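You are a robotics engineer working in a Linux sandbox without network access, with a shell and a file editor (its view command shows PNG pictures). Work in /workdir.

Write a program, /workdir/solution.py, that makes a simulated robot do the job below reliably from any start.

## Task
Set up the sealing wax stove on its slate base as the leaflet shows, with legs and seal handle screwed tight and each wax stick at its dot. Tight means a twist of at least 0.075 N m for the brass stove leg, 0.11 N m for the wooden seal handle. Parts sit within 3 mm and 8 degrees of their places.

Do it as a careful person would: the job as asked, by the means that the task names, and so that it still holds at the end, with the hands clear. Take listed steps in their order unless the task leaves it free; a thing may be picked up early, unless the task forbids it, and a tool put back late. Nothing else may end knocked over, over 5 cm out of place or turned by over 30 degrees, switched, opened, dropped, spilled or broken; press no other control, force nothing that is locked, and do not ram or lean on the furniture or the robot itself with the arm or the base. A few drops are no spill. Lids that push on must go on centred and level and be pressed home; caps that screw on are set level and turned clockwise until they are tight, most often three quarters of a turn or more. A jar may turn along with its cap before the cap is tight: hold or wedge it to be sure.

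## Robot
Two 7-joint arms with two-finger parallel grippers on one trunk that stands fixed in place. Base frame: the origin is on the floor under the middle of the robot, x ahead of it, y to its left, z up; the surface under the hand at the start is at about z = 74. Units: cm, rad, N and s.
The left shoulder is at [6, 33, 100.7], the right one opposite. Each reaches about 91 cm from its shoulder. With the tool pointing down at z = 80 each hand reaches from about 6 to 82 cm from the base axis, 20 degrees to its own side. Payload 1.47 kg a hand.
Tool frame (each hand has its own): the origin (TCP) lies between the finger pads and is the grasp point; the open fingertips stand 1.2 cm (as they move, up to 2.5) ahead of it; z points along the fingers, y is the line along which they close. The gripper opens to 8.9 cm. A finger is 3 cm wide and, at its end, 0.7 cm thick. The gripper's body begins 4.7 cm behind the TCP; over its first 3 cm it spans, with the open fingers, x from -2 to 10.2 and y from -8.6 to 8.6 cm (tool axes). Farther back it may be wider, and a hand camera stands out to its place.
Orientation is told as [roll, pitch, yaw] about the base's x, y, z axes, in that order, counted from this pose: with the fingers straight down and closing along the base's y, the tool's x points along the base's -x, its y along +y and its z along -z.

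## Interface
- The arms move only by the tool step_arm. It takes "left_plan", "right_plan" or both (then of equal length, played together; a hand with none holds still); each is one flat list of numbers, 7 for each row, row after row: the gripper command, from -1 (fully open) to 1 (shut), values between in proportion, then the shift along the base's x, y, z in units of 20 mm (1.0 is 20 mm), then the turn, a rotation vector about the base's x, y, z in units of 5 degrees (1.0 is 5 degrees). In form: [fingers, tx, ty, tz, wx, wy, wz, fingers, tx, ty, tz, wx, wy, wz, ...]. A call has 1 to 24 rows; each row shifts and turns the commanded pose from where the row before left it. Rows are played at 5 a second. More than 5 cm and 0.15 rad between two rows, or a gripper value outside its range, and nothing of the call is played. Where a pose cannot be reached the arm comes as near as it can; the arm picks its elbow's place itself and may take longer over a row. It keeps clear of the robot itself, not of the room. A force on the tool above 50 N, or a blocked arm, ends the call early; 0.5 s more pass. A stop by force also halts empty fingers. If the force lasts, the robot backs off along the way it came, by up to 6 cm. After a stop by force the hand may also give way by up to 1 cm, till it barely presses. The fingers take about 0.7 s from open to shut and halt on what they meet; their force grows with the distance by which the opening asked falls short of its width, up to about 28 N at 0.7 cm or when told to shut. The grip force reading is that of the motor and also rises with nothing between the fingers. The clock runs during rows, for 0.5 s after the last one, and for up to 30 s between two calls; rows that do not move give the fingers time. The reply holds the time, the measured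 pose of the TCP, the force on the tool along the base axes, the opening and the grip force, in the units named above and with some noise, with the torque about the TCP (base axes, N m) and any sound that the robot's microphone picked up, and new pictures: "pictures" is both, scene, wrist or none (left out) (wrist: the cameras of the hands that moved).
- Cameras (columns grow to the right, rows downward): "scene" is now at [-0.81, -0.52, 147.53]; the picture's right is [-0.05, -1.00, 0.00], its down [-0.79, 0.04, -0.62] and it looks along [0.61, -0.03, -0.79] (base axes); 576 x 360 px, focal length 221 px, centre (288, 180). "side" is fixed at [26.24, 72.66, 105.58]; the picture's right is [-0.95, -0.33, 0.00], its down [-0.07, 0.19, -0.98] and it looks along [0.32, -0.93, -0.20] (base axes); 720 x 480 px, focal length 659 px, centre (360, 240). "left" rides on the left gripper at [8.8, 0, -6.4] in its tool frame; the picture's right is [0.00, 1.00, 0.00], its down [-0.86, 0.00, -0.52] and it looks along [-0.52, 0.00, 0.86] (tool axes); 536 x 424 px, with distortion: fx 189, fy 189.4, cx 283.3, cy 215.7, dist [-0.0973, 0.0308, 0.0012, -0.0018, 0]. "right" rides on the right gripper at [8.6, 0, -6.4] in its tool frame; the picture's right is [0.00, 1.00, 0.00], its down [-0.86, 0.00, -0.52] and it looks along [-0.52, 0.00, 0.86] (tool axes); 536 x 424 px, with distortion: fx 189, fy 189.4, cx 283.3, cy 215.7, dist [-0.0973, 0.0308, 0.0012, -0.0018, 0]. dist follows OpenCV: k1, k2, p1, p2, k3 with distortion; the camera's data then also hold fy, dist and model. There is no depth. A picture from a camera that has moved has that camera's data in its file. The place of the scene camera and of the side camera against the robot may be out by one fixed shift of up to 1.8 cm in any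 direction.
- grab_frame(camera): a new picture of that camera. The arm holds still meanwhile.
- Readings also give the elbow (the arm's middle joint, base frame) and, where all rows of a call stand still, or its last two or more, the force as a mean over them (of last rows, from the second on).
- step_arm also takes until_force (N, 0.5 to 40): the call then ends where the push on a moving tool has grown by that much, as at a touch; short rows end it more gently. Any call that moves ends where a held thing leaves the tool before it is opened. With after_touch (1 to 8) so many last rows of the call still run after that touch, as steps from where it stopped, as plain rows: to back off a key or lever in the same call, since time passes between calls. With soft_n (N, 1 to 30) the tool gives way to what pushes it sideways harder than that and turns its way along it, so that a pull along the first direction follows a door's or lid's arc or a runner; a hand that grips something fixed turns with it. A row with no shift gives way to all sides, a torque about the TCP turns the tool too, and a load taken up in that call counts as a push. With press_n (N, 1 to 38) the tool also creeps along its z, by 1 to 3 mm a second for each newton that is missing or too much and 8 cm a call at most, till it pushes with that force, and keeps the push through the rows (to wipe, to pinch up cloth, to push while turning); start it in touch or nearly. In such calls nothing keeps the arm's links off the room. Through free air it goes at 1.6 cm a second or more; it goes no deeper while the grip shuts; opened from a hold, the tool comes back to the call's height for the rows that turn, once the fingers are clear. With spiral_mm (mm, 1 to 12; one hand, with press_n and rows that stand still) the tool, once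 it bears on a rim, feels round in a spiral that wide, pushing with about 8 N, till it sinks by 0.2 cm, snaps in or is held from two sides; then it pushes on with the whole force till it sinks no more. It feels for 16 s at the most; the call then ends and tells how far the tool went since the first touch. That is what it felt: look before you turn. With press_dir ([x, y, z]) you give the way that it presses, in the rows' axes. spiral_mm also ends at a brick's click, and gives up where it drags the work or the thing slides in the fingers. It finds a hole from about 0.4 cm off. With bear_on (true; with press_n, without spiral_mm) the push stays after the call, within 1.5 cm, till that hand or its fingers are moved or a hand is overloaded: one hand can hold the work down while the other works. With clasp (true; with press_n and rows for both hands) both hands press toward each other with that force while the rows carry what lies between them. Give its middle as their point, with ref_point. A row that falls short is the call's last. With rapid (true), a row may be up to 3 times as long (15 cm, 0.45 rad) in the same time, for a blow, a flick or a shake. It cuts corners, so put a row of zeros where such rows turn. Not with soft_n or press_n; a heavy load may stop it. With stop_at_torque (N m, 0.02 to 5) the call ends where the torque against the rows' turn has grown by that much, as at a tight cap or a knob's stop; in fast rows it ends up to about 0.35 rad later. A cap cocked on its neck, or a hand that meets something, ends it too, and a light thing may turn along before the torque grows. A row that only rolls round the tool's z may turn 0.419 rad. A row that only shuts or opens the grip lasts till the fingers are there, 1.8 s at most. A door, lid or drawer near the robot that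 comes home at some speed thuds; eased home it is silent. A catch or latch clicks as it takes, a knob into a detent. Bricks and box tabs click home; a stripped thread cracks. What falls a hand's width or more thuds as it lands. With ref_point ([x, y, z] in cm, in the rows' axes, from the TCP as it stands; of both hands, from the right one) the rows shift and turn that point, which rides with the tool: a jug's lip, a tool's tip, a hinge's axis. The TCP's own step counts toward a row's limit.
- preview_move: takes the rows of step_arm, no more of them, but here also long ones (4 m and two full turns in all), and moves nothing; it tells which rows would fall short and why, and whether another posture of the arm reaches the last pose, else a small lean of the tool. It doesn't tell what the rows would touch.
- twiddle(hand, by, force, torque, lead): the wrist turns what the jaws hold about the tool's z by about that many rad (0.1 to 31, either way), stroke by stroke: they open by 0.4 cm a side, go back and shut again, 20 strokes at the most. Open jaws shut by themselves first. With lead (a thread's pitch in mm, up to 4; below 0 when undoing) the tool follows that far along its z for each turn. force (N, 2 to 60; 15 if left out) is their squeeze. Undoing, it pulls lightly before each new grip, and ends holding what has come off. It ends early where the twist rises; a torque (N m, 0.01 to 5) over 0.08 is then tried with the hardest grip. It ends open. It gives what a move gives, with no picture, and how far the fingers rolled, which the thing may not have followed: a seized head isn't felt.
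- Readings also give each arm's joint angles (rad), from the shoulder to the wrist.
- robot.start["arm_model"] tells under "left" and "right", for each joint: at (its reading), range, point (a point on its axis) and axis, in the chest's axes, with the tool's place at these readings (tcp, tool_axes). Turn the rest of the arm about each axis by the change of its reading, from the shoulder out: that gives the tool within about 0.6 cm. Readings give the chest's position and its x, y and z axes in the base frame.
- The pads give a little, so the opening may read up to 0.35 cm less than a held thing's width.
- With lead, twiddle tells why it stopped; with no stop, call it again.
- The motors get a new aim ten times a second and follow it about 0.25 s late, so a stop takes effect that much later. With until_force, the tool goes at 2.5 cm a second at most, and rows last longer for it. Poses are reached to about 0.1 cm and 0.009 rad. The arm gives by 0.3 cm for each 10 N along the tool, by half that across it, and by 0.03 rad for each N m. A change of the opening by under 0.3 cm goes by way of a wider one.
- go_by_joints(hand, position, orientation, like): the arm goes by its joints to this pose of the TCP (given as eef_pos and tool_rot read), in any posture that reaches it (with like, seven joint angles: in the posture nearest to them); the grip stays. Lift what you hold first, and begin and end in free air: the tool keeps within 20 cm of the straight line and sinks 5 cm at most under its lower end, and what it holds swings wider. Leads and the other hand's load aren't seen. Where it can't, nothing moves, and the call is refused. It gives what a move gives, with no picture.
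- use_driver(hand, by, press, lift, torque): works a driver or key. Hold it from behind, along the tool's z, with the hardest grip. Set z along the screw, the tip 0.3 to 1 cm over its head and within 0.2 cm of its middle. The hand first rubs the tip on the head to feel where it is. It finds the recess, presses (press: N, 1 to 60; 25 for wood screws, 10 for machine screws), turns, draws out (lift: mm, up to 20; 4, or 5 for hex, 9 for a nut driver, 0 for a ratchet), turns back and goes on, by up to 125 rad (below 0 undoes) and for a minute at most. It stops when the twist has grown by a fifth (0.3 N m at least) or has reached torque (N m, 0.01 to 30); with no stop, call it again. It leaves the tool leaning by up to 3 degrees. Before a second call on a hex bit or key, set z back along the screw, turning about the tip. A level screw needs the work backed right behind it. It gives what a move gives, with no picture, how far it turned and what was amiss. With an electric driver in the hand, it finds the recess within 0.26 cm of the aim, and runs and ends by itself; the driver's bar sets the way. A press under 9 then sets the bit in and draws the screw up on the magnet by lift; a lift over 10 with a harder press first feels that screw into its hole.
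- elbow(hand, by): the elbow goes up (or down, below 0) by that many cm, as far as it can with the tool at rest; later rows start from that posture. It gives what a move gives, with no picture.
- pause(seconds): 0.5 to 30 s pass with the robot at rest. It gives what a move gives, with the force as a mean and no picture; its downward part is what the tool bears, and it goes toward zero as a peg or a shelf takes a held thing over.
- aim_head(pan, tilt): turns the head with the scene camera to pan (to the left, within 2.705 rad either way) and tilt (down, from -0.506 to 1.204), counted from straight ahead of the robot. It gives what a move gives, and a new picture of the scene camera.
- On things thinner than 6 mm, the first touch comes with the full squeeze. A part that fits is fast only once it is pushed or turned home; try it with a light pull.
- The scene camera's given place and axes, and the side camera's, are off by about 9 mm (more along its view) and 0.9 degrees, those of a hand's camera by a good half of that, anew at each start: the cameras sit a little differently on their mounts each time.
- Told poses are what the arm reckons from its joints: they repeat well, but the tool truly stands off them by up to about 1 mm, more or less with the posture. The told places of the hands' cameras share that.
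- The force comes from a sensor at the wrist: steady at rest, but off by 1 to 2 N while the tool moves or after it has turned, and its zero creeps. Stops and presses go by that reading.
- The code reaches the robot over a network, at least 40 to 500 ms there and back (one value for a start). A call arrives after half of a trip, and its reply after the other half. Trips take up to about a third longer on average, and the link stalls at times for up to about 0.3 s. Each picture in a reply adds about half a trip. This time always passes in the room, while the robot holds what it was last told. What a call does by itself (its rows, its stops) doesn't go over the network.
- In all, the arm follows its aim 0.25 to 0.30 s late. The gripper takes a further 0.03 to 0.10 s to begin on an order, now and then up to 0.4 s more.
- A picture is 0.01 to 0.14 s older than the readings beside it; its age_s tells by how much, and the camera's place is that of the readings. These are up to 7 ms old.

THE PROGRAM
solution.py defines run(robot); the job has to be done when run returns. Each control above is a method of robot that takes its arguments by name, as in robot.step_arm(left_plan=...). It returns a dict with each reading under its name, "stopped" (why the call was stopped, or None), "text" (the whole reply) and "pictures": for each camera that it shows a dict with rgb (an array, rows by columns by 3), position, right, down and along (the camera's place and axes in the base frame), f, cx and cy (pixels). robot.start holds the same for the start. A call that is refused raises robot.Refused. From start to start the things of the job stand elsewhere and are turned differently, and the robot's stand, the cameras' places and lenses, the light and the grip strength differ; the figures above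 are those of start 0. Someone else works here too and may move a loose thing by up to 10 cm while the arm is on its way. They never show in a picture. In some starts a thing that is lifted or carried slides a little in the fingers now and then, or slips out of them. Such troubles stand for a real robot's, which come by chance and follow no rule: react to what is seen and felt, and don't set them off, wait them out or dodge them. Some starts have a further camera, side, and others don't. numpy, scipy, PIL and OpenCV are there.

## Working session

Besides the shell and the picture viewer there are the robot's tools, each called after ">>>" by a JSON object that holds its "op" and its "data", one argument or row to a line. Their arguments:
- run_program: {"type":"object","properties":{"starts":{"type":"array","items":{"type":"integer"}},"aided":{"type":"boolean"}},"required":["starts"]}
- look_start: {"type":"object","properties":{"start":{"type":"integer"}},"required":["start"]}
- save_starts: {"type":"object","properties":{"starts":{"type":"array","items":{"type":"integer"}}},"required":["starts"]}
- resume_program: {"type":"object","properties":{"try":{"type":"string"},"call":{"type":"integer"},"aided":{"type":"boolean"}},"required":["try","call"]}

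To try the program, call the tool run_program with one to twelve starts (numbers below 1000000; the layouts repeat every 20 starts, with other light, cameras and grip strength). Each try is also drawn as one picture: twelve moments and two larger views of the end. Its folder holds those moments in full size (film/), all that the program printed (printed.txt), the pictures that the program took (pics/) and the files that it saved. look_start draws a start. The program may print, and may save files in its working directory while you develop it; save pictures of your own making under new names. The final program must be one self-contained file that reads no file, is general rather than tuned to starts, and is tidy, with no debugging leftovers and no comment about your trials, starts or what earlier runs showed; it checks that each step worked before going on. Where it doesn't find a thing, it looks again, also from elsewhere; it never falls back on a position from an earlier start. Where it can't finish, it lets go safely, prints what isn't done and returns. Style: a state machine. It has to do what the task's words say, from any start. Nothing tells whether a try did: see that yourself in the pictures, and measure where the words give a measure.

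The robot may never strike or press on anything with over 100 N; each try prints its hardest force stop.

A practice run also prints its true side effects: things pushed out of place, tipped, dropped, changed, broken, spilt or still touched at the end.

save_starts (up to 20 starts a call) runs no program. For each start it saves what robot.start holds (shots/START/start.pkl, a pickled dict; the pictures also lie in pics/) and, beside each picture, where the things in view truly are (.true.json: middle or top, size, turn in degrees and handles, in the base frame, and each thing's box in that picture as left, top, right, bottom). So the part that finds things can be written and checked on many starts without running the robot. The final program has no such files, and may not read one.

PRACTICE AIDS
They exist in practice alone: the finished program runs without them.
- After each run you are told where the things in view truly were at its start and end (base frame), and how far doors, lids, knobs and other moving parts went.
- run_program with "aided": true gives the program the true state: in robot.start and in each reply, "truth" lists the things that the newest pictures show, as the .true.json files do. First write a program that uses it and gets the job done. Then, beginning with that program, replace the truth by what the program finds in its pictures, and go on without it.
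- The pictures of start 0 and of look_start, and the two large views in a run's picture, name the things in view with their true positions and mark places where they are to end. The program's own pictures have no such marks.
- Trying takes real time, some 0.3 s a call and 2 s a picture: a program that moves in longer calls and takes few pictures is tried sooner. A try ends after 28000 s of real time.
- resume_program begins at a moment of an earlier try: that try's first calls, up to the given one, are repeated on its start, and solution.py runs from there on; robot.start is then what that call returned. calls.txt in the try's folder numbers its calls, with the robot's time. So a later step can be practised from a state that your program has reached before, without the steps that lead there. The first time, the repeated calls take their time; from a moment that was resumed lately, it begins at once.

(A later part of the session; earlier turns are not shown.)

```bash
cd /workdir && cat src/10_geom.py src/15_colours.py src/20_shapes.py src/25_models.py src/27_kinds.py
```

```text
"""Sets up the sealing wax stove in the order of its leaflet.

Lengths are in cm, angles in rad, and poses are 4 x 4 matrices in the robot's base frame.
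Things are found by fitting their outlines to the pictures of the hand cameras, whose mounts
are first calibrated on the slate. The state machine at the end of the file does the job.
"""
import itertools
from collections import namedtuple
from dataclasses import dataclass

import cv2
import numpy as np
from numpy.linalg import inv, norm
from scipy.ndimage import gaussian_filter1d, maximum_filter1d
from scipy.spatial import cKDTree
from scipy.spatial.transform import Rotation

PI = np.pi
DEG = PI / 180
UP = np.array([0.0, 0.0, 1.0])


class Setback(Exception):
    """Something did not work; the message says what."""


# ---------------------------------------------------------------- poses

def frame(place=(0, 0, 0), turn=(0, 0, 0)):
    pose = np.eye(4)
    pose[:3, :3] = cv2.Rodrigues(np.array(turn, float))[0]
    pose[:3, 3] = place
    return pose


def shift(x=0.0, y=0.0, z=0.0):
    return frame((x, y, z))


def roll(angle):
    return frame(turn=(angle, 0, 0))


def pitch(angle):
    return frame(turn=(0, angle, 0))


def yaw(angle):
    return frame(turn=(0, 0, angle))


def apply(pose, points):
    return np.asarray(points, float) @ pose[:3, :3].T + pose[:3, 3]


def nudged(pose, by=(0, 0, 0), turn=(0, 0, 0), about=None):
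    """The pose turned about a point (its own origin by default) and shifted, in base axes."""
    about = pose[:3, 3] if about is None else np.asarray(about)
    return frame(about + by, turn) @ frame(-about) @ pose


def turn_between(a, b):
    return Rotation.from_matrix(b[:3, :3] @ a[:3, :3].T).as_rotvec()


def swing(a, b):
    """The shortest rotation vector that takes unit vector a to b."""
    axis = np.cross(a, b)
    return axis / max(norm(axis), 1e-9) * np.arctan2(norm(axis), np.dot(a, b))


def tilt(pose):
    return float(np.arccos(np.clip(pose[2, 2], -1, 1)))


def wrap(angle):
    return (angle + PI) % (2 * PI) - PI


def circle(count):
    return np.arange(count) * 2 * PI / count


def grid(*axes):
    return np.stack(np.meshgrid(*axes, indexing="ij"), -1)


def within(points, pose, size):
    """Which points lie over or under a slab."""
    return (abs(apply(inv(pose), points)[..., :2]) < size[:2] / 2).all(-1)


TOOL_DOWN = pitch(PI)


# ---------------------------------------------------------------- colours

BOARD_COLOUR, SLATE_COLOUR = (200, 160, 110), (104, 99, 95)
PALETTE = {
    "wood": [(205, 166, 116), (160, 125, 82), (115, 88, 56)],
    "grey": [(178, 173, 153), (140, 136, 118), (105, 100, 96), (72, 68, 65)],
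    "black": [(30, 28, 26), (10, 10, 10)],
    "white": [(243, 224, 195), (215, 200, 182)],
    "brass": [(150, 103, 34), (205, 157, 66), (250, 215, 90), (252, 232, 160), (110, 68, 10), (100, 70, 28),
              (62, 45, 20)],
    "copper": [(163, 91, 51), (205, 124, 75), (245, 160, 100), (110, 56, 26)],
    "rosewood": [(109, 63, 49), (122, 80, 66), (92, 53, 36), (65, 37, 24)],
    "red": [(115, 39, 26), (163, 49, 40), (200, 76, 72)],
    "green": [(55, 90, 46), (76, 134, 74), (100, 165, 100)],
}
STUFFS = list(PALETTE)


def tint(rgb):
    """Colours in a space where a step of one is about the spread of one stuff's looks."""
    red, green, blue = np.moveaxis(np.asarray(rgb, np.float32) + 6, -1, 0)
    return np.stack([(red - green) / (red + green) / 0.035, (green - blue) / (green + blue) / 0.05,
                     np.log(red + green + blue) / 0.22], -1)


def likelihoods(rgb, over_slate):
    """For each pixel, how likely each stuff is; a colour between those of two parts counts for both."""
    tints, wood, brass = tint(rgb), STUFFS.index("wood"), STUFFS.index("brass")
    layers = np.array([np.max([(1 + ((tints - sample) ** 2).sum(-1) / 6) ** -5 for sample in tint(samples)], axis=0)
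                       for samples in PALETTE.values()])
    layers[brass] += layers[wood] * over_slate  # brass that mirrors the slate has the colour of wood
    layers[wood] *= 1 - over_slate
    rivals = np.ones((len(STUFFS),) * 2, np.float32)
    rivals[brass:, brass:] = 0.25
    np.fill_diagonal(rivals, 1)
    return layers / np.tensordot(rivals, layers, 1)


# ---------------------------------------------------------------- shapes

def lathe(profile, stuff, place=np.eye(4), sides=20):
    """The faces of a (radius, height) profile turned about z, with the stuff that they show."""
    angles = circle(sides) + PI / sides
    rings = apply(place, [[(r * np.cos(a), r * np.sin(a), z) for a in angles] for r, z in profile])
    onward = np.roll(rings, -1, axis=1)
    return np.stack([rings[:-1], onward[:-1], onward[1:], rings[1:]], 2).reshape(-1, 4, 3), stuff


def rod(radius, low, high, stuff, place=np.eye(4)):
    return lathe([(0, low), (radius, low), (radius, high), (0, high)], stuff, place)


def hoop(inner, outer, low, high, stuff, place=np.eye(4)):
    return lathe([(inner, low), (outer, low), (outer, high), (inner, high), (inner, low)], stuff, place)


def block(length, width, low, high, stuff, place=np.eye(4)):
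    stretch = np.diag([length / np.sqrt(2), width / np.sqrt(2), 1, 1])
    return lathe([(0, low), (1, low), (1, high), (0, high)], stuff, place @ stretch, 4)


class Shape:
    """A thing's surface. Pieces without stuff take up room, but are not looked for in pictures."""

    def __init__(self, *pieces, spacing=0.25, turned=False):
        self.turned = turned
        self.corners = np.unique(np.concatenate([quads for quads, _ in pieces]).reshape(-1, 3).round(4), axis=0)
        cloud = np.concatenate([self.sprinkle(quad, spacing) for quads, _ in pieces for quad in quads])
        self.cloud = cloud[np.unique((cloud / spacing * 1.5).round(), axis=0, return_index=True)[1]]
        self.middle = self.cloud.mean(0)
        shown = [(quad, stuff, number) for number, (quads, stuff) in enumerate(pieces) if stuff for quad in quads]
        if not shown:
            return
        self.faces = np.array([quad for quad, _, _ in shown])
        self.stuff = np.array([STUFFS.index(stuff) for _, stuff, _ in shown])
        self.centres = self.faces.mean(1)
        self.normals = np.cross(self.faces[:, 2] - self.faces[:, 0], self.faces[:, 3] - self.faces[:, 1])
        sharing = {}
        for face, (quad, _, number) in enumerate(shown):
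            ends = [tuple(corner) for corner in quad.round(4)]
            for a, b in zip(ends, ends[1:] + ends[:1]):
                if a != b:
                    sharing.setdefault((number, *sorted((a, b))), []).append(face)
        self.edges = np.array([key[1:] for key in sharing])
        self.neighbours = np.array([(faces + [-1])[:2] for faces in sharing.values()])

    @staticmethod
    def sprinkle(quad, spacing):
        a, b, c, d = quad
        u = np.linspace(0, 1, int(max(norm(b - a), norm(c - d)) / spacing) + 2)[:, None, None]
        v = np.linspace(0, 1, int(norm(d - a) / spacing) + 2)[None, :, None]
        return ((a + (b - a) * u) * (1 - v) + (d + (c - d) * u) * v).reshape(-1, 3)


# Each part has its origin in the middle of its foot, with z upward as it stands on the stove.
THIRDS = [yaw(angle) for angle in circle(3)]
TEA_LIGHT = Shape(rod(1.9, 0, 1.5, None), lathe([(1.88, 1.46), (0, 1.46)], "white", sides=32), turned=True)
LEG = Shape(lathe([(0, 0), (0.65, 0), (0.65, 3.15), (0.74, 3.15), (0.74, 4.95), (0.3, 4.95), (0.3, 5.65), (0.15, 5.8),
                   (0, 5.8)], "brass"), turned=True)
TRIVET = Shape(hoop(1.57, 2.1, 0, 1.2, "copper"),
               *[hoop(0.39, 0.74, 0, 0.42, "copper", third @ shift(3.4)) for third in THIRDS],
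               *[block(1.0, 0.94, 0, 0.4, "copper", third @ shift(2.45)) for third in THIRDS])
SPOON = Shape(lathe([(0, 0), (0.9, 0), (1.3, 0.4), (1.3, 1.1), (1.84, 1.1), (1.84, 1.25), (0, 1.25)], "brass"),
              block(2.6, 0.57, 1.1, 1.25, "brass", shift(-2.95)),
              rod(0.5, 4.12, 9.55, "rosewood", shift(z=1.17) @ pitch(-PI / 2)))
SEAL = Shape(block(2.34, 2.34, 0, 1.42, "brass"),
             lathe([(0, 1.4), (0.65, 1.4), (0.65, 1.8), (0.36, 1.8), (0.36, 2.6), (0, 2.6)], "brass"))
HANDLE = Shape(rod(0.76, 0, 1.2, "brass"),
               lathe([(0, 1.2), (0.78, 1.2), (0.66, 1.8), (0.6, 2.4), (0.65, 3.1), (0.87, 3.8), (1.12, 4.5),
                      (1.2, 5.2), (1.21, 5.8), (1.14, 6.35), (0.62, 6.65), (0, 6.7)], "rosewood"), turned=True)
RED_STICK = Shape(block(1.1, 1.1, 0, 7.5, "red"))
GREEN_STICK = Shape(block(1.1, 1.1, 0, 7.5, "green"))

# The slate and the board have their origins in the middle of their tops, with x away from the robot.
STOVE = shift(0, 2.8)
STUDS = [STOVE @ yaw(angle * DEG) @ shift(3.4) for angle in (30, 270, 150)]
POCKET = shift(0, -5.8)
SOCKETS = [shift(3, -11.2), shift(-3, -11.2)]
DOTS = [shift(3, -9.65), shift(-3, -9.65)]
FORK = shift(0, 11.2)
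SLATE_SIZE, BOARD_SIZE = np.array([11, 25.6, 2]), np.array([25, 62, 1.1])
SLATE_ON_BOARD = shift(5.5, 0, SLATE_SIZE[2])
SLATE = Shape(block(*SLATE_SIZE[:2], -SLATE_SIZE[2], 0, None), spacing=0.4)
SLATE_FITTINGS = Shape(*[rod(0.3, 0, 1, None, stud) for stud in STUDS],
                       rod(0.3, 0, 5.3, None, FORK), block(1.9, 0.8, 5.2, 6.6, None, FORK))
BOARD = Shape(block(*BOARD_SIZE[:2], -BOARD_SIZE[2], 0, None), spacing=0.4)
BOARD_FITTINGS = Shape(hoop(1.4, 1.9, 0, 1.6, None, shift(-7.5, -4)), block(2, 0.6, 0, 1.2, None, shift(-7.5, 4.4)),
                       rod(0.35, 0, 0.8, None, shift(-6, -25)),
                       *[block(1.9, 1.9, 0, 1.5, None, shift(6, y)) for y in (-18, -25)],
                       *[rod(0.28, 0, 0.8, None, shift(8.5, y)) for y in (17.5, 22.5, 27.5)])
LEAFLET = Shape(block(0.3, 42, 0, 29.3, None, shift(17.5, 0, -BOARD_SIZE[2]) @ pitch(24 * DEG)), spacing=0.7)


# ---------------------------------------------------------------- the parts and their places

@dataclass(eq=False)
class Grip:
    width: float         # between the fingers
    pinches: list        # where the pads may meet the part, in the tool's axes
    depths: tuple        # how far past that point the fingertips may reach


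@dataclass(eq=False)
class Kind:
    name: str
    shape: Shape
    stuff: str           # the colour that it is searched by
    rests: list          # the ways in which it may stand or lie
    turns: list          # the turns that leave it as it is
    grips: list          # the first is for seating it, the others only for getting it out of a corner
    entry: float         # how far above its seat it begins to go in
    proud: float = 0.0   # how far above its seat it may be when it is let go
    torque: float = 0.0  # in N m, with a margin over what counts as tight
    lead: float = 0.0    # of its thread, in mm


@dataclass(eq=False)
class Part:
    kind: Kind
    seat: np.ndarray         # its place, in the slate's frame
    pose: np.ndarray = None  # where it was last seen
    lost: bool = True
    done: bool = False
    turned: float = 0.0      # how far it has been screwed on
    backed_off: bool = False
    tries: int = 0

    @property
    def middle(self):
        return apply(self.pose, self.kind.shape.middle)


def spun(count, pose=np.eye(4), span=360):
    return [yaw(angle * span / 360) @ pose for angle in circle(count)]


def pinched_at(height, count):
    return spun(count, shift(z=height) @ TOOL_DOWN)


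def end_to_end(length):
    return Grip(length, spun(24, shift(z=length / 2) @ roll(PI / 2)), (0.5, 0.3))


TEA_LIGHT_KIND = Kind(
    "tea light", TEA_LIGHT, "white", spun(1) + spun(12, pitch(PI / 2)), spun(24),
    [Grip(3.8, pinched_at(1.1, 24), (0.45, 0.3))], entry=0.5)
LEG_KIND = Kind(
    "stove leg", LEG, "brass", spun(1) + spun(24, pitch(PI / 2)), spun(24),
    [Grip(1.44, pinched_at(4.05, 24), (1.1, 0.5, 0.3)), end_to_end(5.8)], entry=1.0, proud=0.3, torque=0.115, lead=1.0)
TRIVET_KIND = Kind(
    "trivet", TRIVET, "copper", spun(8, span=120) + spun(8, roll(PI), 120), spun(3),
    [Grip(4.2, pinched_at(1.0, 36), (0.7, 0.5, 0.3))], entry=0.8)
SPOON_KIND = Kind(
    "melting spoon", SPOON, "rosewood", spun(30, pitch(-5 * DEG)) + spun(30, roll(PI)), spun(1),
    [Grip(1.0, [shift(x, 0, 1.17) @ roll(angle) @ pinch for x in (-5, -6, -7.5) for angle in circle(24)
                for pinch in pinched_at(0, 2)], (0.6, 0.45, 0.3)),
     Grip(3.68, pinched_at(1.17, 24), (0.7, 0.4))], entry=1.1)
SEAL_KIND = Kind(
    "seal", SEAL, "brass", spun(4, span=90) + spun(12, pitch(PI / 2)) + spun(12, pitch(125 * DEG)), spun(4),
    [Grip(2.4, pinched_at(1.15, 4), (0.45, 0.3)), Grip(0.72, pinched_at(2.3, 12), (0.4,))], entry=0.8, proud=0.2)
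HANDLE_KIND = Kind(
    "seal handle", HANDLE, "rosewood", spun(1) + spun(24, pitch(85 * DEG)), spun(24),
    [Grip(2.44, pinched_at(5.5, 24), (1.2, 0.75, 0.5)), end_to_end(6.7)], entry=0.8, proud=0.36, torque=0.165, lead=1.25)
STICK_KINDS = {colour: Kind(
    f"{colour} wax stick", shape, colour, spun(3, span=90) + spun(12, pitch(PI / 2), 180), spun(4),
    [Grip(1.1, pinched_at(5.6, 4), (1.2, 0.45, 0.25)), end_to_end(7.5)], entry=1.4)
    for colour, shape in (("red", RED_STICK), ("green", GREEN_STICK))}


def leaflet_steps(dot_colours):
    return [Part(TEA_LIGHT_KIND, STOVE @ shift(z=-0.5)),
            *[Part(LEG_KIND, stud) for stud in STUDS],
            Part(TRIVET_KIND, STOVE @ shift(z=5.0) @ yaw(30 * DEG)),
            Part(SPOON_KIND, STOVE @ shift(z=5.1) @ yaw(-PI / 2)),
            Part(SEAL_KIND, POCKET @ shift(z=-0.8)),
            Part(HANDLE_KIND, POCKET @ shift(z=1.0)),
            *[Part(STICK_KINDS[colour], socket @ shift(z=-1.4)) for colour, socket in zip(dot_colours, SOCKETS)]]
```

```bash
cd /workdir && cat src/30_vision.py src/40_gripper.py
```

```text
# ---------------------------------------------------------------- seeing

def camera_pose(picture):
    axes = np.array([picture["right"], picture["down"], picture["along"]], float).T
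    return frame(picture["position"], Rotation.from_matrix(axes).as_rotvec())


def sample(image, pixels):
    return cv2.remap(image, pixels.astype(np.float32), None, cv2.INTER_LINEAR, borderMode=cv2.BORDER_CONSTANT)


class View:
    """A picture with its camera."""

    def __init__(self, picture, mount=np.eye(4), offset=(0, 0, 0)):
        self.rgb = picture["rgb"].astype(np.float32)
        self.told = nudged(camera_pose(picture), offset)
        self.pose = self.told @ mount
        self.focal = np.array([picture["f"], picture.get("fy", picture["f"])])
        self.centre = np.array([picture["cx"], picture["cy"]])
        self.distortion = picture.get("dist", np.zeros(5))
        self.free = np.pad(np.ones(np.subtract(self.rgb.shape[:2], 8), np.float32), 4)
        self.nearness = np.zeros_like(self.free)
        self.stuff = None

    @property
    def eye(self):
        return self.pose[:3, 3]

    def project(self, points):
        local = (np.asarray(points) - self.eye) @ self.pose[:3, :3]
        x, y = np.clip(np.moveaxis(local[..., :2], -1, 0) / np.maximum(local[..., 2], 0.01), -3, 3)
        k1, k2, p1, p2, k3 = self.distortion
        r = x * x + y * y
        gain = 1 + r * (k1 + r * (k2 + r * k3))
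        bent = [x * gain + 2 * p1 * x * y + p2 * (r + 2 * x * x), y * gain + 2 * p2 * x * y + p1 * (r + 2 * y * y)]
        return np.stack(bent, -1) * self.focal + self.centre

    def cover(self, points):
        """A mask of what lies behind a convex body."""
        hull = cv2.convexHull(self.project(points).round().astype(np.int32))
        return cv2.fillConvexPoly(np.zeros_like(self.free), hull, 1)

    def hide(self, points):
        self.free *= 1 - self.cover(points)

    def screen(self, cloud, target):
        """Notes how near the surfaces are that could cover a thing at the target."""
        columns, rows = self.project(cloud).round().astype(int).T
        inside = (rows >= 0) & (rows < self.free.shape[0]) & (columns >= 0) & (columns < self.free.shape[1])
        nearness = np.zeros_like(self.free)
        np.maximum.at(nearness, (rows[inside], columns[inside]), 1 / norm(cloud[inside] - self.eye, axis=1))
        self.nearness = cv2.dilate(nearness, np.ones((int(0.2 * self.focal[0] / norm(target - self.eye)) * 2 + 3,) * 2))

    def shows(self, points):
        points = np.reshape(points, (1, -1, 3))
        pixels = self.project(points).round()
        covered = sample(self.nearness, pixels) * (norm(points - self.eye, axis=2) - 0.6) > 1
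        return ((sample(self.free, pixels) == 1) & ~covered)[0]

    def classify(self, board, slate):
        """Evens out light and colour cast by the board and the slate, and tells the stuffs apart."""
        spots = apply(board, grid(np.linspace(-12, 12, 25), np.linspace(-30, 30, 61), [0])[:, :, 0])
        on_slate = within(spots, slate, SLATE_SIZE)[..., None]
        pixels = self.project(spots + on_slate * UP * SLATE_SIZE[2])
        gains = np.where(on_slate, SLATE_COLOUR, BOARD_COLOUR) / np.maximum(sample(self.rgb, pixels), 10)
        gains = gains[sample(self.free, pixels) == 1]
        if len(gains) > 30:
            self.rgb *= np.median(gains, axis=0)
        over_slate = cv2.erode(self.cover(apply(slate, SLATE.cloud[SLATE.cloud[:, 2] == 0])), np.ones((7, 7)))
        self.stuff = likelihoods(cv2.GaussianBlur(self.rgb, (0, 0), 0.6), over_slate) * self.free


class Silhouette:
    """A shape as a view would show it: which stuff each pixel has, and points on its outline."""
    FINE, BORDER = 3, 6

    def __init__(self, shape, pose, view):
        self.shape, self.pose, self.view = shape, pose, view
        toward = apply(inv(pose), view.eye) - shape.centres
        self.facing = (toward * shape.normals).sum(1) > 0
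        order = np.flatnonzero(self.facing)[np.argsort(-norm(toward[self.facing], axis=1))]
        pixels = np.clip(view.project(apply(pose, shape.faces)), -20, np.add(view.free.shape[::-1], 20))
        self.corner = np.floor(pixels.min((0, 1))) - self.BORDER
        self.size = (np.ceil(pixels.max((0, 1))) + self.BORDER - self.corner).astype(int)
        self.labels = np.zeros(self.size[::-1] * self.FINE, np.uint8)
        for quad, stuff in zip((self.fine(pixels[order]) * 16).round().astype(np.int32), shape.stuff[order].tolist()):
            cv2.fillConvexPoly(self.labels, quad, stuff + 1, shift=4)

    def fine(self, pixels):
        return (pixels - self.corner) * self.FINE + self.FINE // 2

    def outline(self):
        shape, view = self.shape, self.view
        facing = np.append(self.facing, False)[shape.neighbours]
        rim = facing[:, 0] != facing[:, 1]
        faces = shape.neighbours[rim][facing[rim]]
        ends = apply(self.pose, shape.edges[rim])
        lengths = np.minimum(norm(np.diff(view.project(ends), axis=1)[:, 0], axis=1), 300)
        marks = np.arange(0.7, lengths.sum(), 1.5)
        edge = np.searchsorted(np.cumsum(lengths), marks)
        along = ends[edge, 1] - ends[edge, 0]
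        points = ends[edge, 1] - along * ((np.cumsum(lengths)[edge] - marks) / lengths[edge])[:, None]
        outline = Outline(view, points, along, points - apply(self.pose, shape.centres[faces[edge]]),
                          shape.stuff[faces[edge]])
        beyond = self.fine(outline.pixels + outline.normals * 0.8).round().astype(int)
        beyond = np.clip(beyond, 0, self.size * self.FINE - 1)
        return outline.only(self.labels[beyond[:, 1], beyond[:, 0]] == 0)

    def agreement(self, margin=0):
        """From 0 to 1, how well the colours agree in and around the shape, for each shift within the margin."""
        labels = self.labels[self.FINE // 2::self.FINE, self.FINE // 2::self.FINE]
        pixels = grid(*[np.arange(-margin, n + margin) for n in self.size]).transpose(1, 0, 2) + self.corner
        score = np.zeros((2 * margin + 1,) * 2, np.float32)
        for label in np.unique(labels[labels > 0]):
            inside = (labels == label).astype(np.float32)
            around = cv2.dilate(inside, np.ones((9, 9))) * (cv2.dilate(labels, np.ones((3, 3))) == 0)
            weights = (inside - around * inside.sum() / max(around.sum(), 1)) / (labels > 0).sum()
            score += cv2.matchTemplate(sample(self.view.stuff[label - 1], pixels), weights.astype(np.float32),
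                                       cv2.TM_CCORR)
        return score


class Outline:
    """Points on a thing's edges, each with the way out of the thing and the stuff on its inner side."""

    def __init__(self, view, points, along, outward, stuff):
        across = np.cross(along, points - view.eye)
        across *= (np.sign((across * outward).sum(1)) / (norm(across, axis=1) + 1e-12))[:, None]
        pixels = view.project(points)
        normals = (view.project(points + 1e-3 * along) - pixels)[:, ::-1] * (1, -1)
        normals /= norm(normals, axis=1, keepdims=True) + 1e-12
        scale = ((view.project(points + 0.01 * across) - pixels) * normals).sum(1, keepdims=True) / 0.01
        self.view, self.points, self.pixels, self.stuff = view, points, pixels, stuff
        self.normals, self.slopes = normals * np.sign(scale), across * abs(scale)
        if len(points):
            self.only(view.shows(points))

    def only(self, keep):
        for name in ("points", "pixels", "stuff", "normals", "slopes"):
            setattr(self, name, getattr(self, name)[keep])
        return self

    def misses(self, reach):
        """For each point, how many pixels farther out the picture has the edge, and how clear that edge is."""
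        if not len(self.points):
            return np.zeros(0), np.zeros(0)
        steps = np.arange(-reach - 3, reach + 3.1, 0.5)
        lines = self.pixels[:, None] + steps[None, :, None] * self.normals[:, None]
        match = np.zeros(lines.shape[:2])
        for stuff in np.unique(self.stuff):
            match[self.stuff == stuff] = sample(self.view.stuff[stuff], lines[self.stuff == stuff])
        drop = np.clip(-gaussian_filter1d(match, 3, axis=1, order=1, mode="nearest") * 9, 0, 1)
        change = gaussian_filter1d(sample(self.view.rgb, lines), 1.3, axis=1, order=1, mode="nearest")
        edge = norm(change - 0.6 * change.mean(2, keepdims=True), axis=2)
        before, here, after = edge[:, 5:-7], edge[:, 6:-6], edge[:, 7:-5]
        clear = (drop[:, 6:-6] + 0.1) * here / (here + 1.5) * ((here >= before) & (here > after))
        offsets = steps[6:-6] + 0.25 * (after - before) / np.maximum(2 * here - before - after, 1e-6)
        best = np.arange(len(edge)), (clear * np.exp(-(steps[6:-6] / reach) ** 2)).argmax(1)
        return np.clip(offsets[best], -reach, reach), clear[best]

    def equations(self, reach, about):
        """Weighted equations for the shift, and the turn about a point, that bring the outline onto the edges."""
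        misses, clear = self.misses(reach)
        weights = clear / np.sqrt(1 + (misses / (0.25 * reach)) ** 2)
        return np.c_[self.slopes, np.cross(self.points - about, self.slopes)] * weights[:, None], misses * weights


def slab_outline(view, pose, size, stuff):
    """The edges of a slab's top that the view sees against what lies beyond."""
    points, outward = [], []
    for axis, sign in itertools.product((0, 1), (-1, 1)):
        for along in np.arange(0.5, size[1 - axis] - 0.4, size[0] / 25) - size[1 - axis] / 2:
            outward.append(np.eye(3)[axis] * sign)
            points.append(outward[-1] * size[axis] / 2 + np.eye(3)[1 - axis] * along)
    points, outward = apply(pose, points), np.array(outward) @ pose[:3, :3].T
    far = (((points - view.eye) * outward).sum(1) > 0) & (norm(points - view.eye, axis=1) < 45)
    return Outline(view, points[far], np.cross(outward[far], UP), outward[far], np.full(far.sum(), STUFFS.index(stuff)))


def slate_outlines(view, pose, marks):
    return [slab_outline(view, pose, SLATE_SIZE, "grey"), Silhouette(marks, pose, view).outline()]


def slate_marks(colours):
    """The sockets and dots on the slate's top."""
    return Shape(*[lathe([(0.6 * np.sqrt(2), 0), (0, 0)], "black", socket, 4) for socket in SOCKETS],
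                 *[lathe([(0.45, 0), (0, 0)], colour, dot) for colour, dot in zip(colours, DOTS)])


def fit(shape, pose, views, ties=np.zeros(6), axes=np.eye(3), reaches=(7, 6, 4, 3, 2, 2)):
    """Moves a shape till its outline lies on the edges in the views.

    The ties are weights that keep it from shifting along, and turning about, each of the axes.
    """
    start, trust = pose, np.diag(ties) @ np.kron(np.eye(2), axes.T)
    for reach in reaches:
        middle = apply(pose, shape.middle)
        rows = [Silhouette(shape, pose, view).outline().equations(reach, middle) for view in views]
        rows.append((np.diag([2, 2, 2, 4, 4, 4]), np.zeros(6)))
        rows.append((np.r_[0, 0, 0, pose[:3, 2] * 1000 * shape.turned][None], [0]))
        rows.append((trust, trust @ np.r_[apply(start, shape.middle) - middle, turn_between(pose, start)]))
        step = solve(rows)
        pose = nudged(pose, step[:3], step[3:], middle)
    return pose


def fit_slate(pose, views, marks):
    for reach in (8, 6, 4, 2, 2):
        rows = [outline.equations(reach, pose[:3, 3]) for view in views for outline in slate_outlines(view, pose, marks)]
        step = solve(rows + [(np.diag([30, 30, 1e5, 1e6, 1e6, 400]), np.zeros(6))])
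        pose = nudged(pose, step[:3], step[3:])
    return pose, edge_share([outline for view in views for outline in slate_outlines(view, pose, marks)])


def solve(rows):
    return np.linalg.lstsq(np.concatenate([a for a, _ in rows]), np.concatenate([b for _, b in rows]), rcond=None)[0]


def quality(shape, pose, views):
    """From 0 to 1, how much of the outline lies on clear edges of the right stuff."""
    return edge_share([Silhouette(shape, pose, view).outline() for view in views])


def edge_share(outlines):
    misses, clear = np.concatenate([outline.misses(2.5) for outline in outlines], axis=1)
    return float((np.minimum(clear / 0.4, 1) * np.exp(-(misses / 1.2) ** 2)).sum() / max(len(misses), 25))


def find_slab(views, looks, pattern, size, guess, reach, turn):
    """The rough pose near a guess at which the looks of the views best follow a pattern, and a score."""
    spots, area = (grid(*[np.arange(-half, half + 0.1, 0.4) for half in size[:2] / 2 + more], [0])[:, :, 0]
                   for more in (3, 3 + reach))
    template, found = pattern(spots).astype(np.float32), []
    images = [looks(*np.moveaxis(view.rgb, -1, 0)) * view.free for view in views]
    for angle in np.arange(-turn, turn + DEG, 1.5 * DEG):
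        plane = guess @ yaw(angle)
        pixels = [view.project(apply(plane, area)) for view in views]
        mosaic = sum(map(sample, images, pixels)) / (sum(map(sample, [view.free for view in views], pixels)) + 0.01)
        scores = cv2.matchTemplate(mosaic, template, cv2.TM_CCOEFF_NORMED)
        corner = area[np.unravel_index(scores.argmax(), scores.shape)]
        found.append((float(scores.max()), plane @ frame(corner - spots[0, 0])))
    return max(found, key=lambda entry: entry[0])


def find_board(views, guess, reach, turn):
    """The board is warmer in colour than the table round it and the slate on it."""
    return find_slab(views, lambda red, green, blue: (red - blue) / (red + blue + 30) - 0.15,
                     lambda spots: within(spots, np.eye(4), BOARD_SIZE) & ~within(spots, SLATE_ON_BOARD, SLATE_SIZE),
                     BOARD_SIZE, guess, reach, turn)


def find_slate(views, guess, reach, turn):
    """The slate is a darker grey than all round it."""
    return find_slab(views, lambda red, green, blue: ((abs(green - 98) < 28) & (red < 1.3 * blue)) - np.float32(0.4),
                     lambda spots: within(spots, np.eye(4), SLATE_SIZE), SLATE_SIZE, guess, reach, turn)


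def calibrate(views, board, slate, marks):
    """Fits a hand camera's mount together with the poses of the board and the slate."""
    mount = np.zeros(6)
    for reach in (20, 14, 14, 10, 8, 6, 4, 3, 2, 2, 2):
        rows = [(np.eye(13) * 0.5, np.zeros(13))]
        weights = np.array([2, 2, 2, 100, 100, 100])
        rows.append((np.eye(6, 13) * weights[:, None], -mount * weights))
        if reach > 6:
            rows.append((1e4 * (np.eye(3, 13, 7) - np.eye(3, 13, 10)), np.zeros(3)))
        for view in views:
            view.pose = view.told @ frame(mount[:3], mount[3:])
            things = [(outline, slate, [7, 8, 6, 9], 1.0) for outline in slate_outlines(view, slate, marks)]
            things.append((slab_outline(view, board, BOARD_SIZE, "wood"), board, [10, 11, 6, 12], 0.5))
            for outline, pose, columns, weight in things:
                slopes, misses = outline.equations(reach, pose[:3, 3])
                about_eye = slopes[:, 3:] + np.cross(pose[:3, 3] - view.eye, slopes[:, :3])
                matrix = np.zeros((len(misses), 13))
                matrix[:, :6] = -np.c_[slopes[:, :3] @ view.pose[:3, :3], about_eye @ view.pose[:3, :3]]
                matrix[:, columns] = slopes[:, [0, 1, 2, 5]]
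                rows.append((matrix * weight, misses * weight))
        step = solve(rows)
        mount += step[:6]
        slate = nudged(slate, step[[7, 8, 6]], UP * step[9])
        board = nudged(board, step[[10, 11, 6]], UP * step[12])
    for view in views:
        view.pose = view.told @ frame(mount[:3], mount[3:])
    return frame(mount[:3], mount[3:]), board, slate


def candidates(kind, views, ground, allowed):
    """Rough poses of a part on a grid of ground points, the likeliest first."""
    shape, stuff = kind.shape, STUFFS.index(kind.stuff)
    patch = shape.faces[shape.stuff == stuff].reshape(-1, 3).mean(0)
    rests = [shift(*-apply(rest, patch)[:2], -apply(rest, shape.corners)[:, 2].min()) @ rest for rest in kind.rests]
    heat = np.zeros(allowed.shape, np.float32)
    for height in {round(apply(rest, patch)[2], 1) for rest in rests}:
        pixels = [view.project(ground + UP * height) for view in views]
        colour = (sum(sample(view.stuff[stuff], at) for view, at in zip(views, pixels))
                  / (sum(sample(view.free, at) for view, at in zip(views, pixels)) + 0.3))
        heat = np.maximum(heat, (cv2.GaussianBlur(colour, (0, 0), 3) - cv2.GaussianBlur(colour, (0, 0), 12)) * allowed)
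    found, faintest = [], max(0.02, 0.15 * heat.max())
    offsets = grid(np.arange(-2.4, 2.5, 0.12), np.arange(-2.4, 2.5, 0.12), [0])[:, :, 0]
    for _ in range(8):
        if heat.max() < faintest:
            break
        seed = ground[np.unravel_index(heat.argmax(), heat.shape)]
        heat[norm((ground - seed)[..., :2], axis=-1) < 2.5] = 0
        for _, alike in itertools.groupby(rests, key=lambda rest: round(tilt(rest), 2)):
            scored = sorted((best_shift(shape, frame(seed) @ rest, views, offsets) for rest in alike),
                            key=lambda entry: -entry[0])
            reversed_ = [entry for entry in scored if norm(turn_between(entry[1], scored[0][1])) > 130 * DEG]
            for score, pose in scored[:1] + reversed_[:1]:
                if not any(norm(pose[:3, 3] - other[:3, 3]) < 0.5 and norm(turn_between(pose, other)) < 0.3
                           for _, other in found):
                    found.append((score * (1.25 if tilt(pose) < 0.2 else 1), pose))
    return sorted(found, key=lambda entry: -entry[0])


def best_shift(shape, pose, views, offsets):
    middle = apply(pose, shape.middle)
    total, count = np.zeros(offsets.shape[:2]), 0.3
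    for view in views:
        pixel = view.project(middle)
        if sample(view.free, pixel[None, None])[0, 0] == 1:
            moves = view.project(middle + offsets) - pixel
            margin = int(min(abs(moves).max(), 60)) + 1
            total += sample(Silhouette(shape, pose, view).agreement(margin), moves + margin)
            count += 1
    return total.max() / count, nudged(pose, offsets[np.unravel_index(total.argmax(), total.shape)])


# ---------------------------------------------------------------- the gripper

FULL_WIDTH = 8.86
LENS = np.array([8.7, 0, -6.4])
GIVE = 0.03  # how far the arm yields along the tool, in cm per N


def fingertip(width):
    """How far the fingertips stand ahead of the TCP; they swing forward as they shut."""
    return np.sqrt(5.45 ** 2 - (width / 2 - 0.9) ** 2) - 2.9


def gripper_boxes(width):
    """The room that the hand takes up, as the lower and upper corners of boxes in the tool frame."""
    y, tip = width / 2, fingertip(width)
    finger = [(1.5, y, y + 0.7, tip - 4.1, tip), (0.9, y, y + 1.35, tip - 4.1, tip - 0.85),
              (1.5, y, y + 1.7, tip - 5.5, tip - 4), (1.3, y, y + 3.3, tip - 7.5, tip - 4.9),
              (0.7, y, y + 4.8, -10, tip - 6.3)]
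    boxes = [[(-x, near, low), (x, far, high)] for x, a, b, low, high in finger for near, far in ((a, b), (-b, -a))]
    return np.array(boxes + [[(-2.7, -5.3, -8), (2.7, 5.3, -4.7)], [(-6.2, -5.3, -29), (4, 5.3, -8)],
                             [(6.8, -1.7, -10.5), (11, 1.7, -6.3)], [(3, -1, -13), (9, 1, -8.5)]])


def box_points(box, count=2):
    return grid(*np.linspace(box[0], box[1], count).T).reshape(-1, 3)


def box_corners(boxes):
    return np.concatenate([box_points(box) for box in boxes])


def clearance(tool, boxes, cloud):
    """The gap between the hand and the nearest of the points, up to 3 cm."""
    local = (cloud - tool[:3, 3]) @ tool[:3, :3]
    local = local[((local > boxes[:, 0].min(0) - 3) & (local < boxes[:, 1].max(0) + 3)).all(1)].T
    return float(np.maximum(boxes[:, 0, :, None] - local, local - boxes[:, 1, :, None]).max(1).min(initial=3))
```

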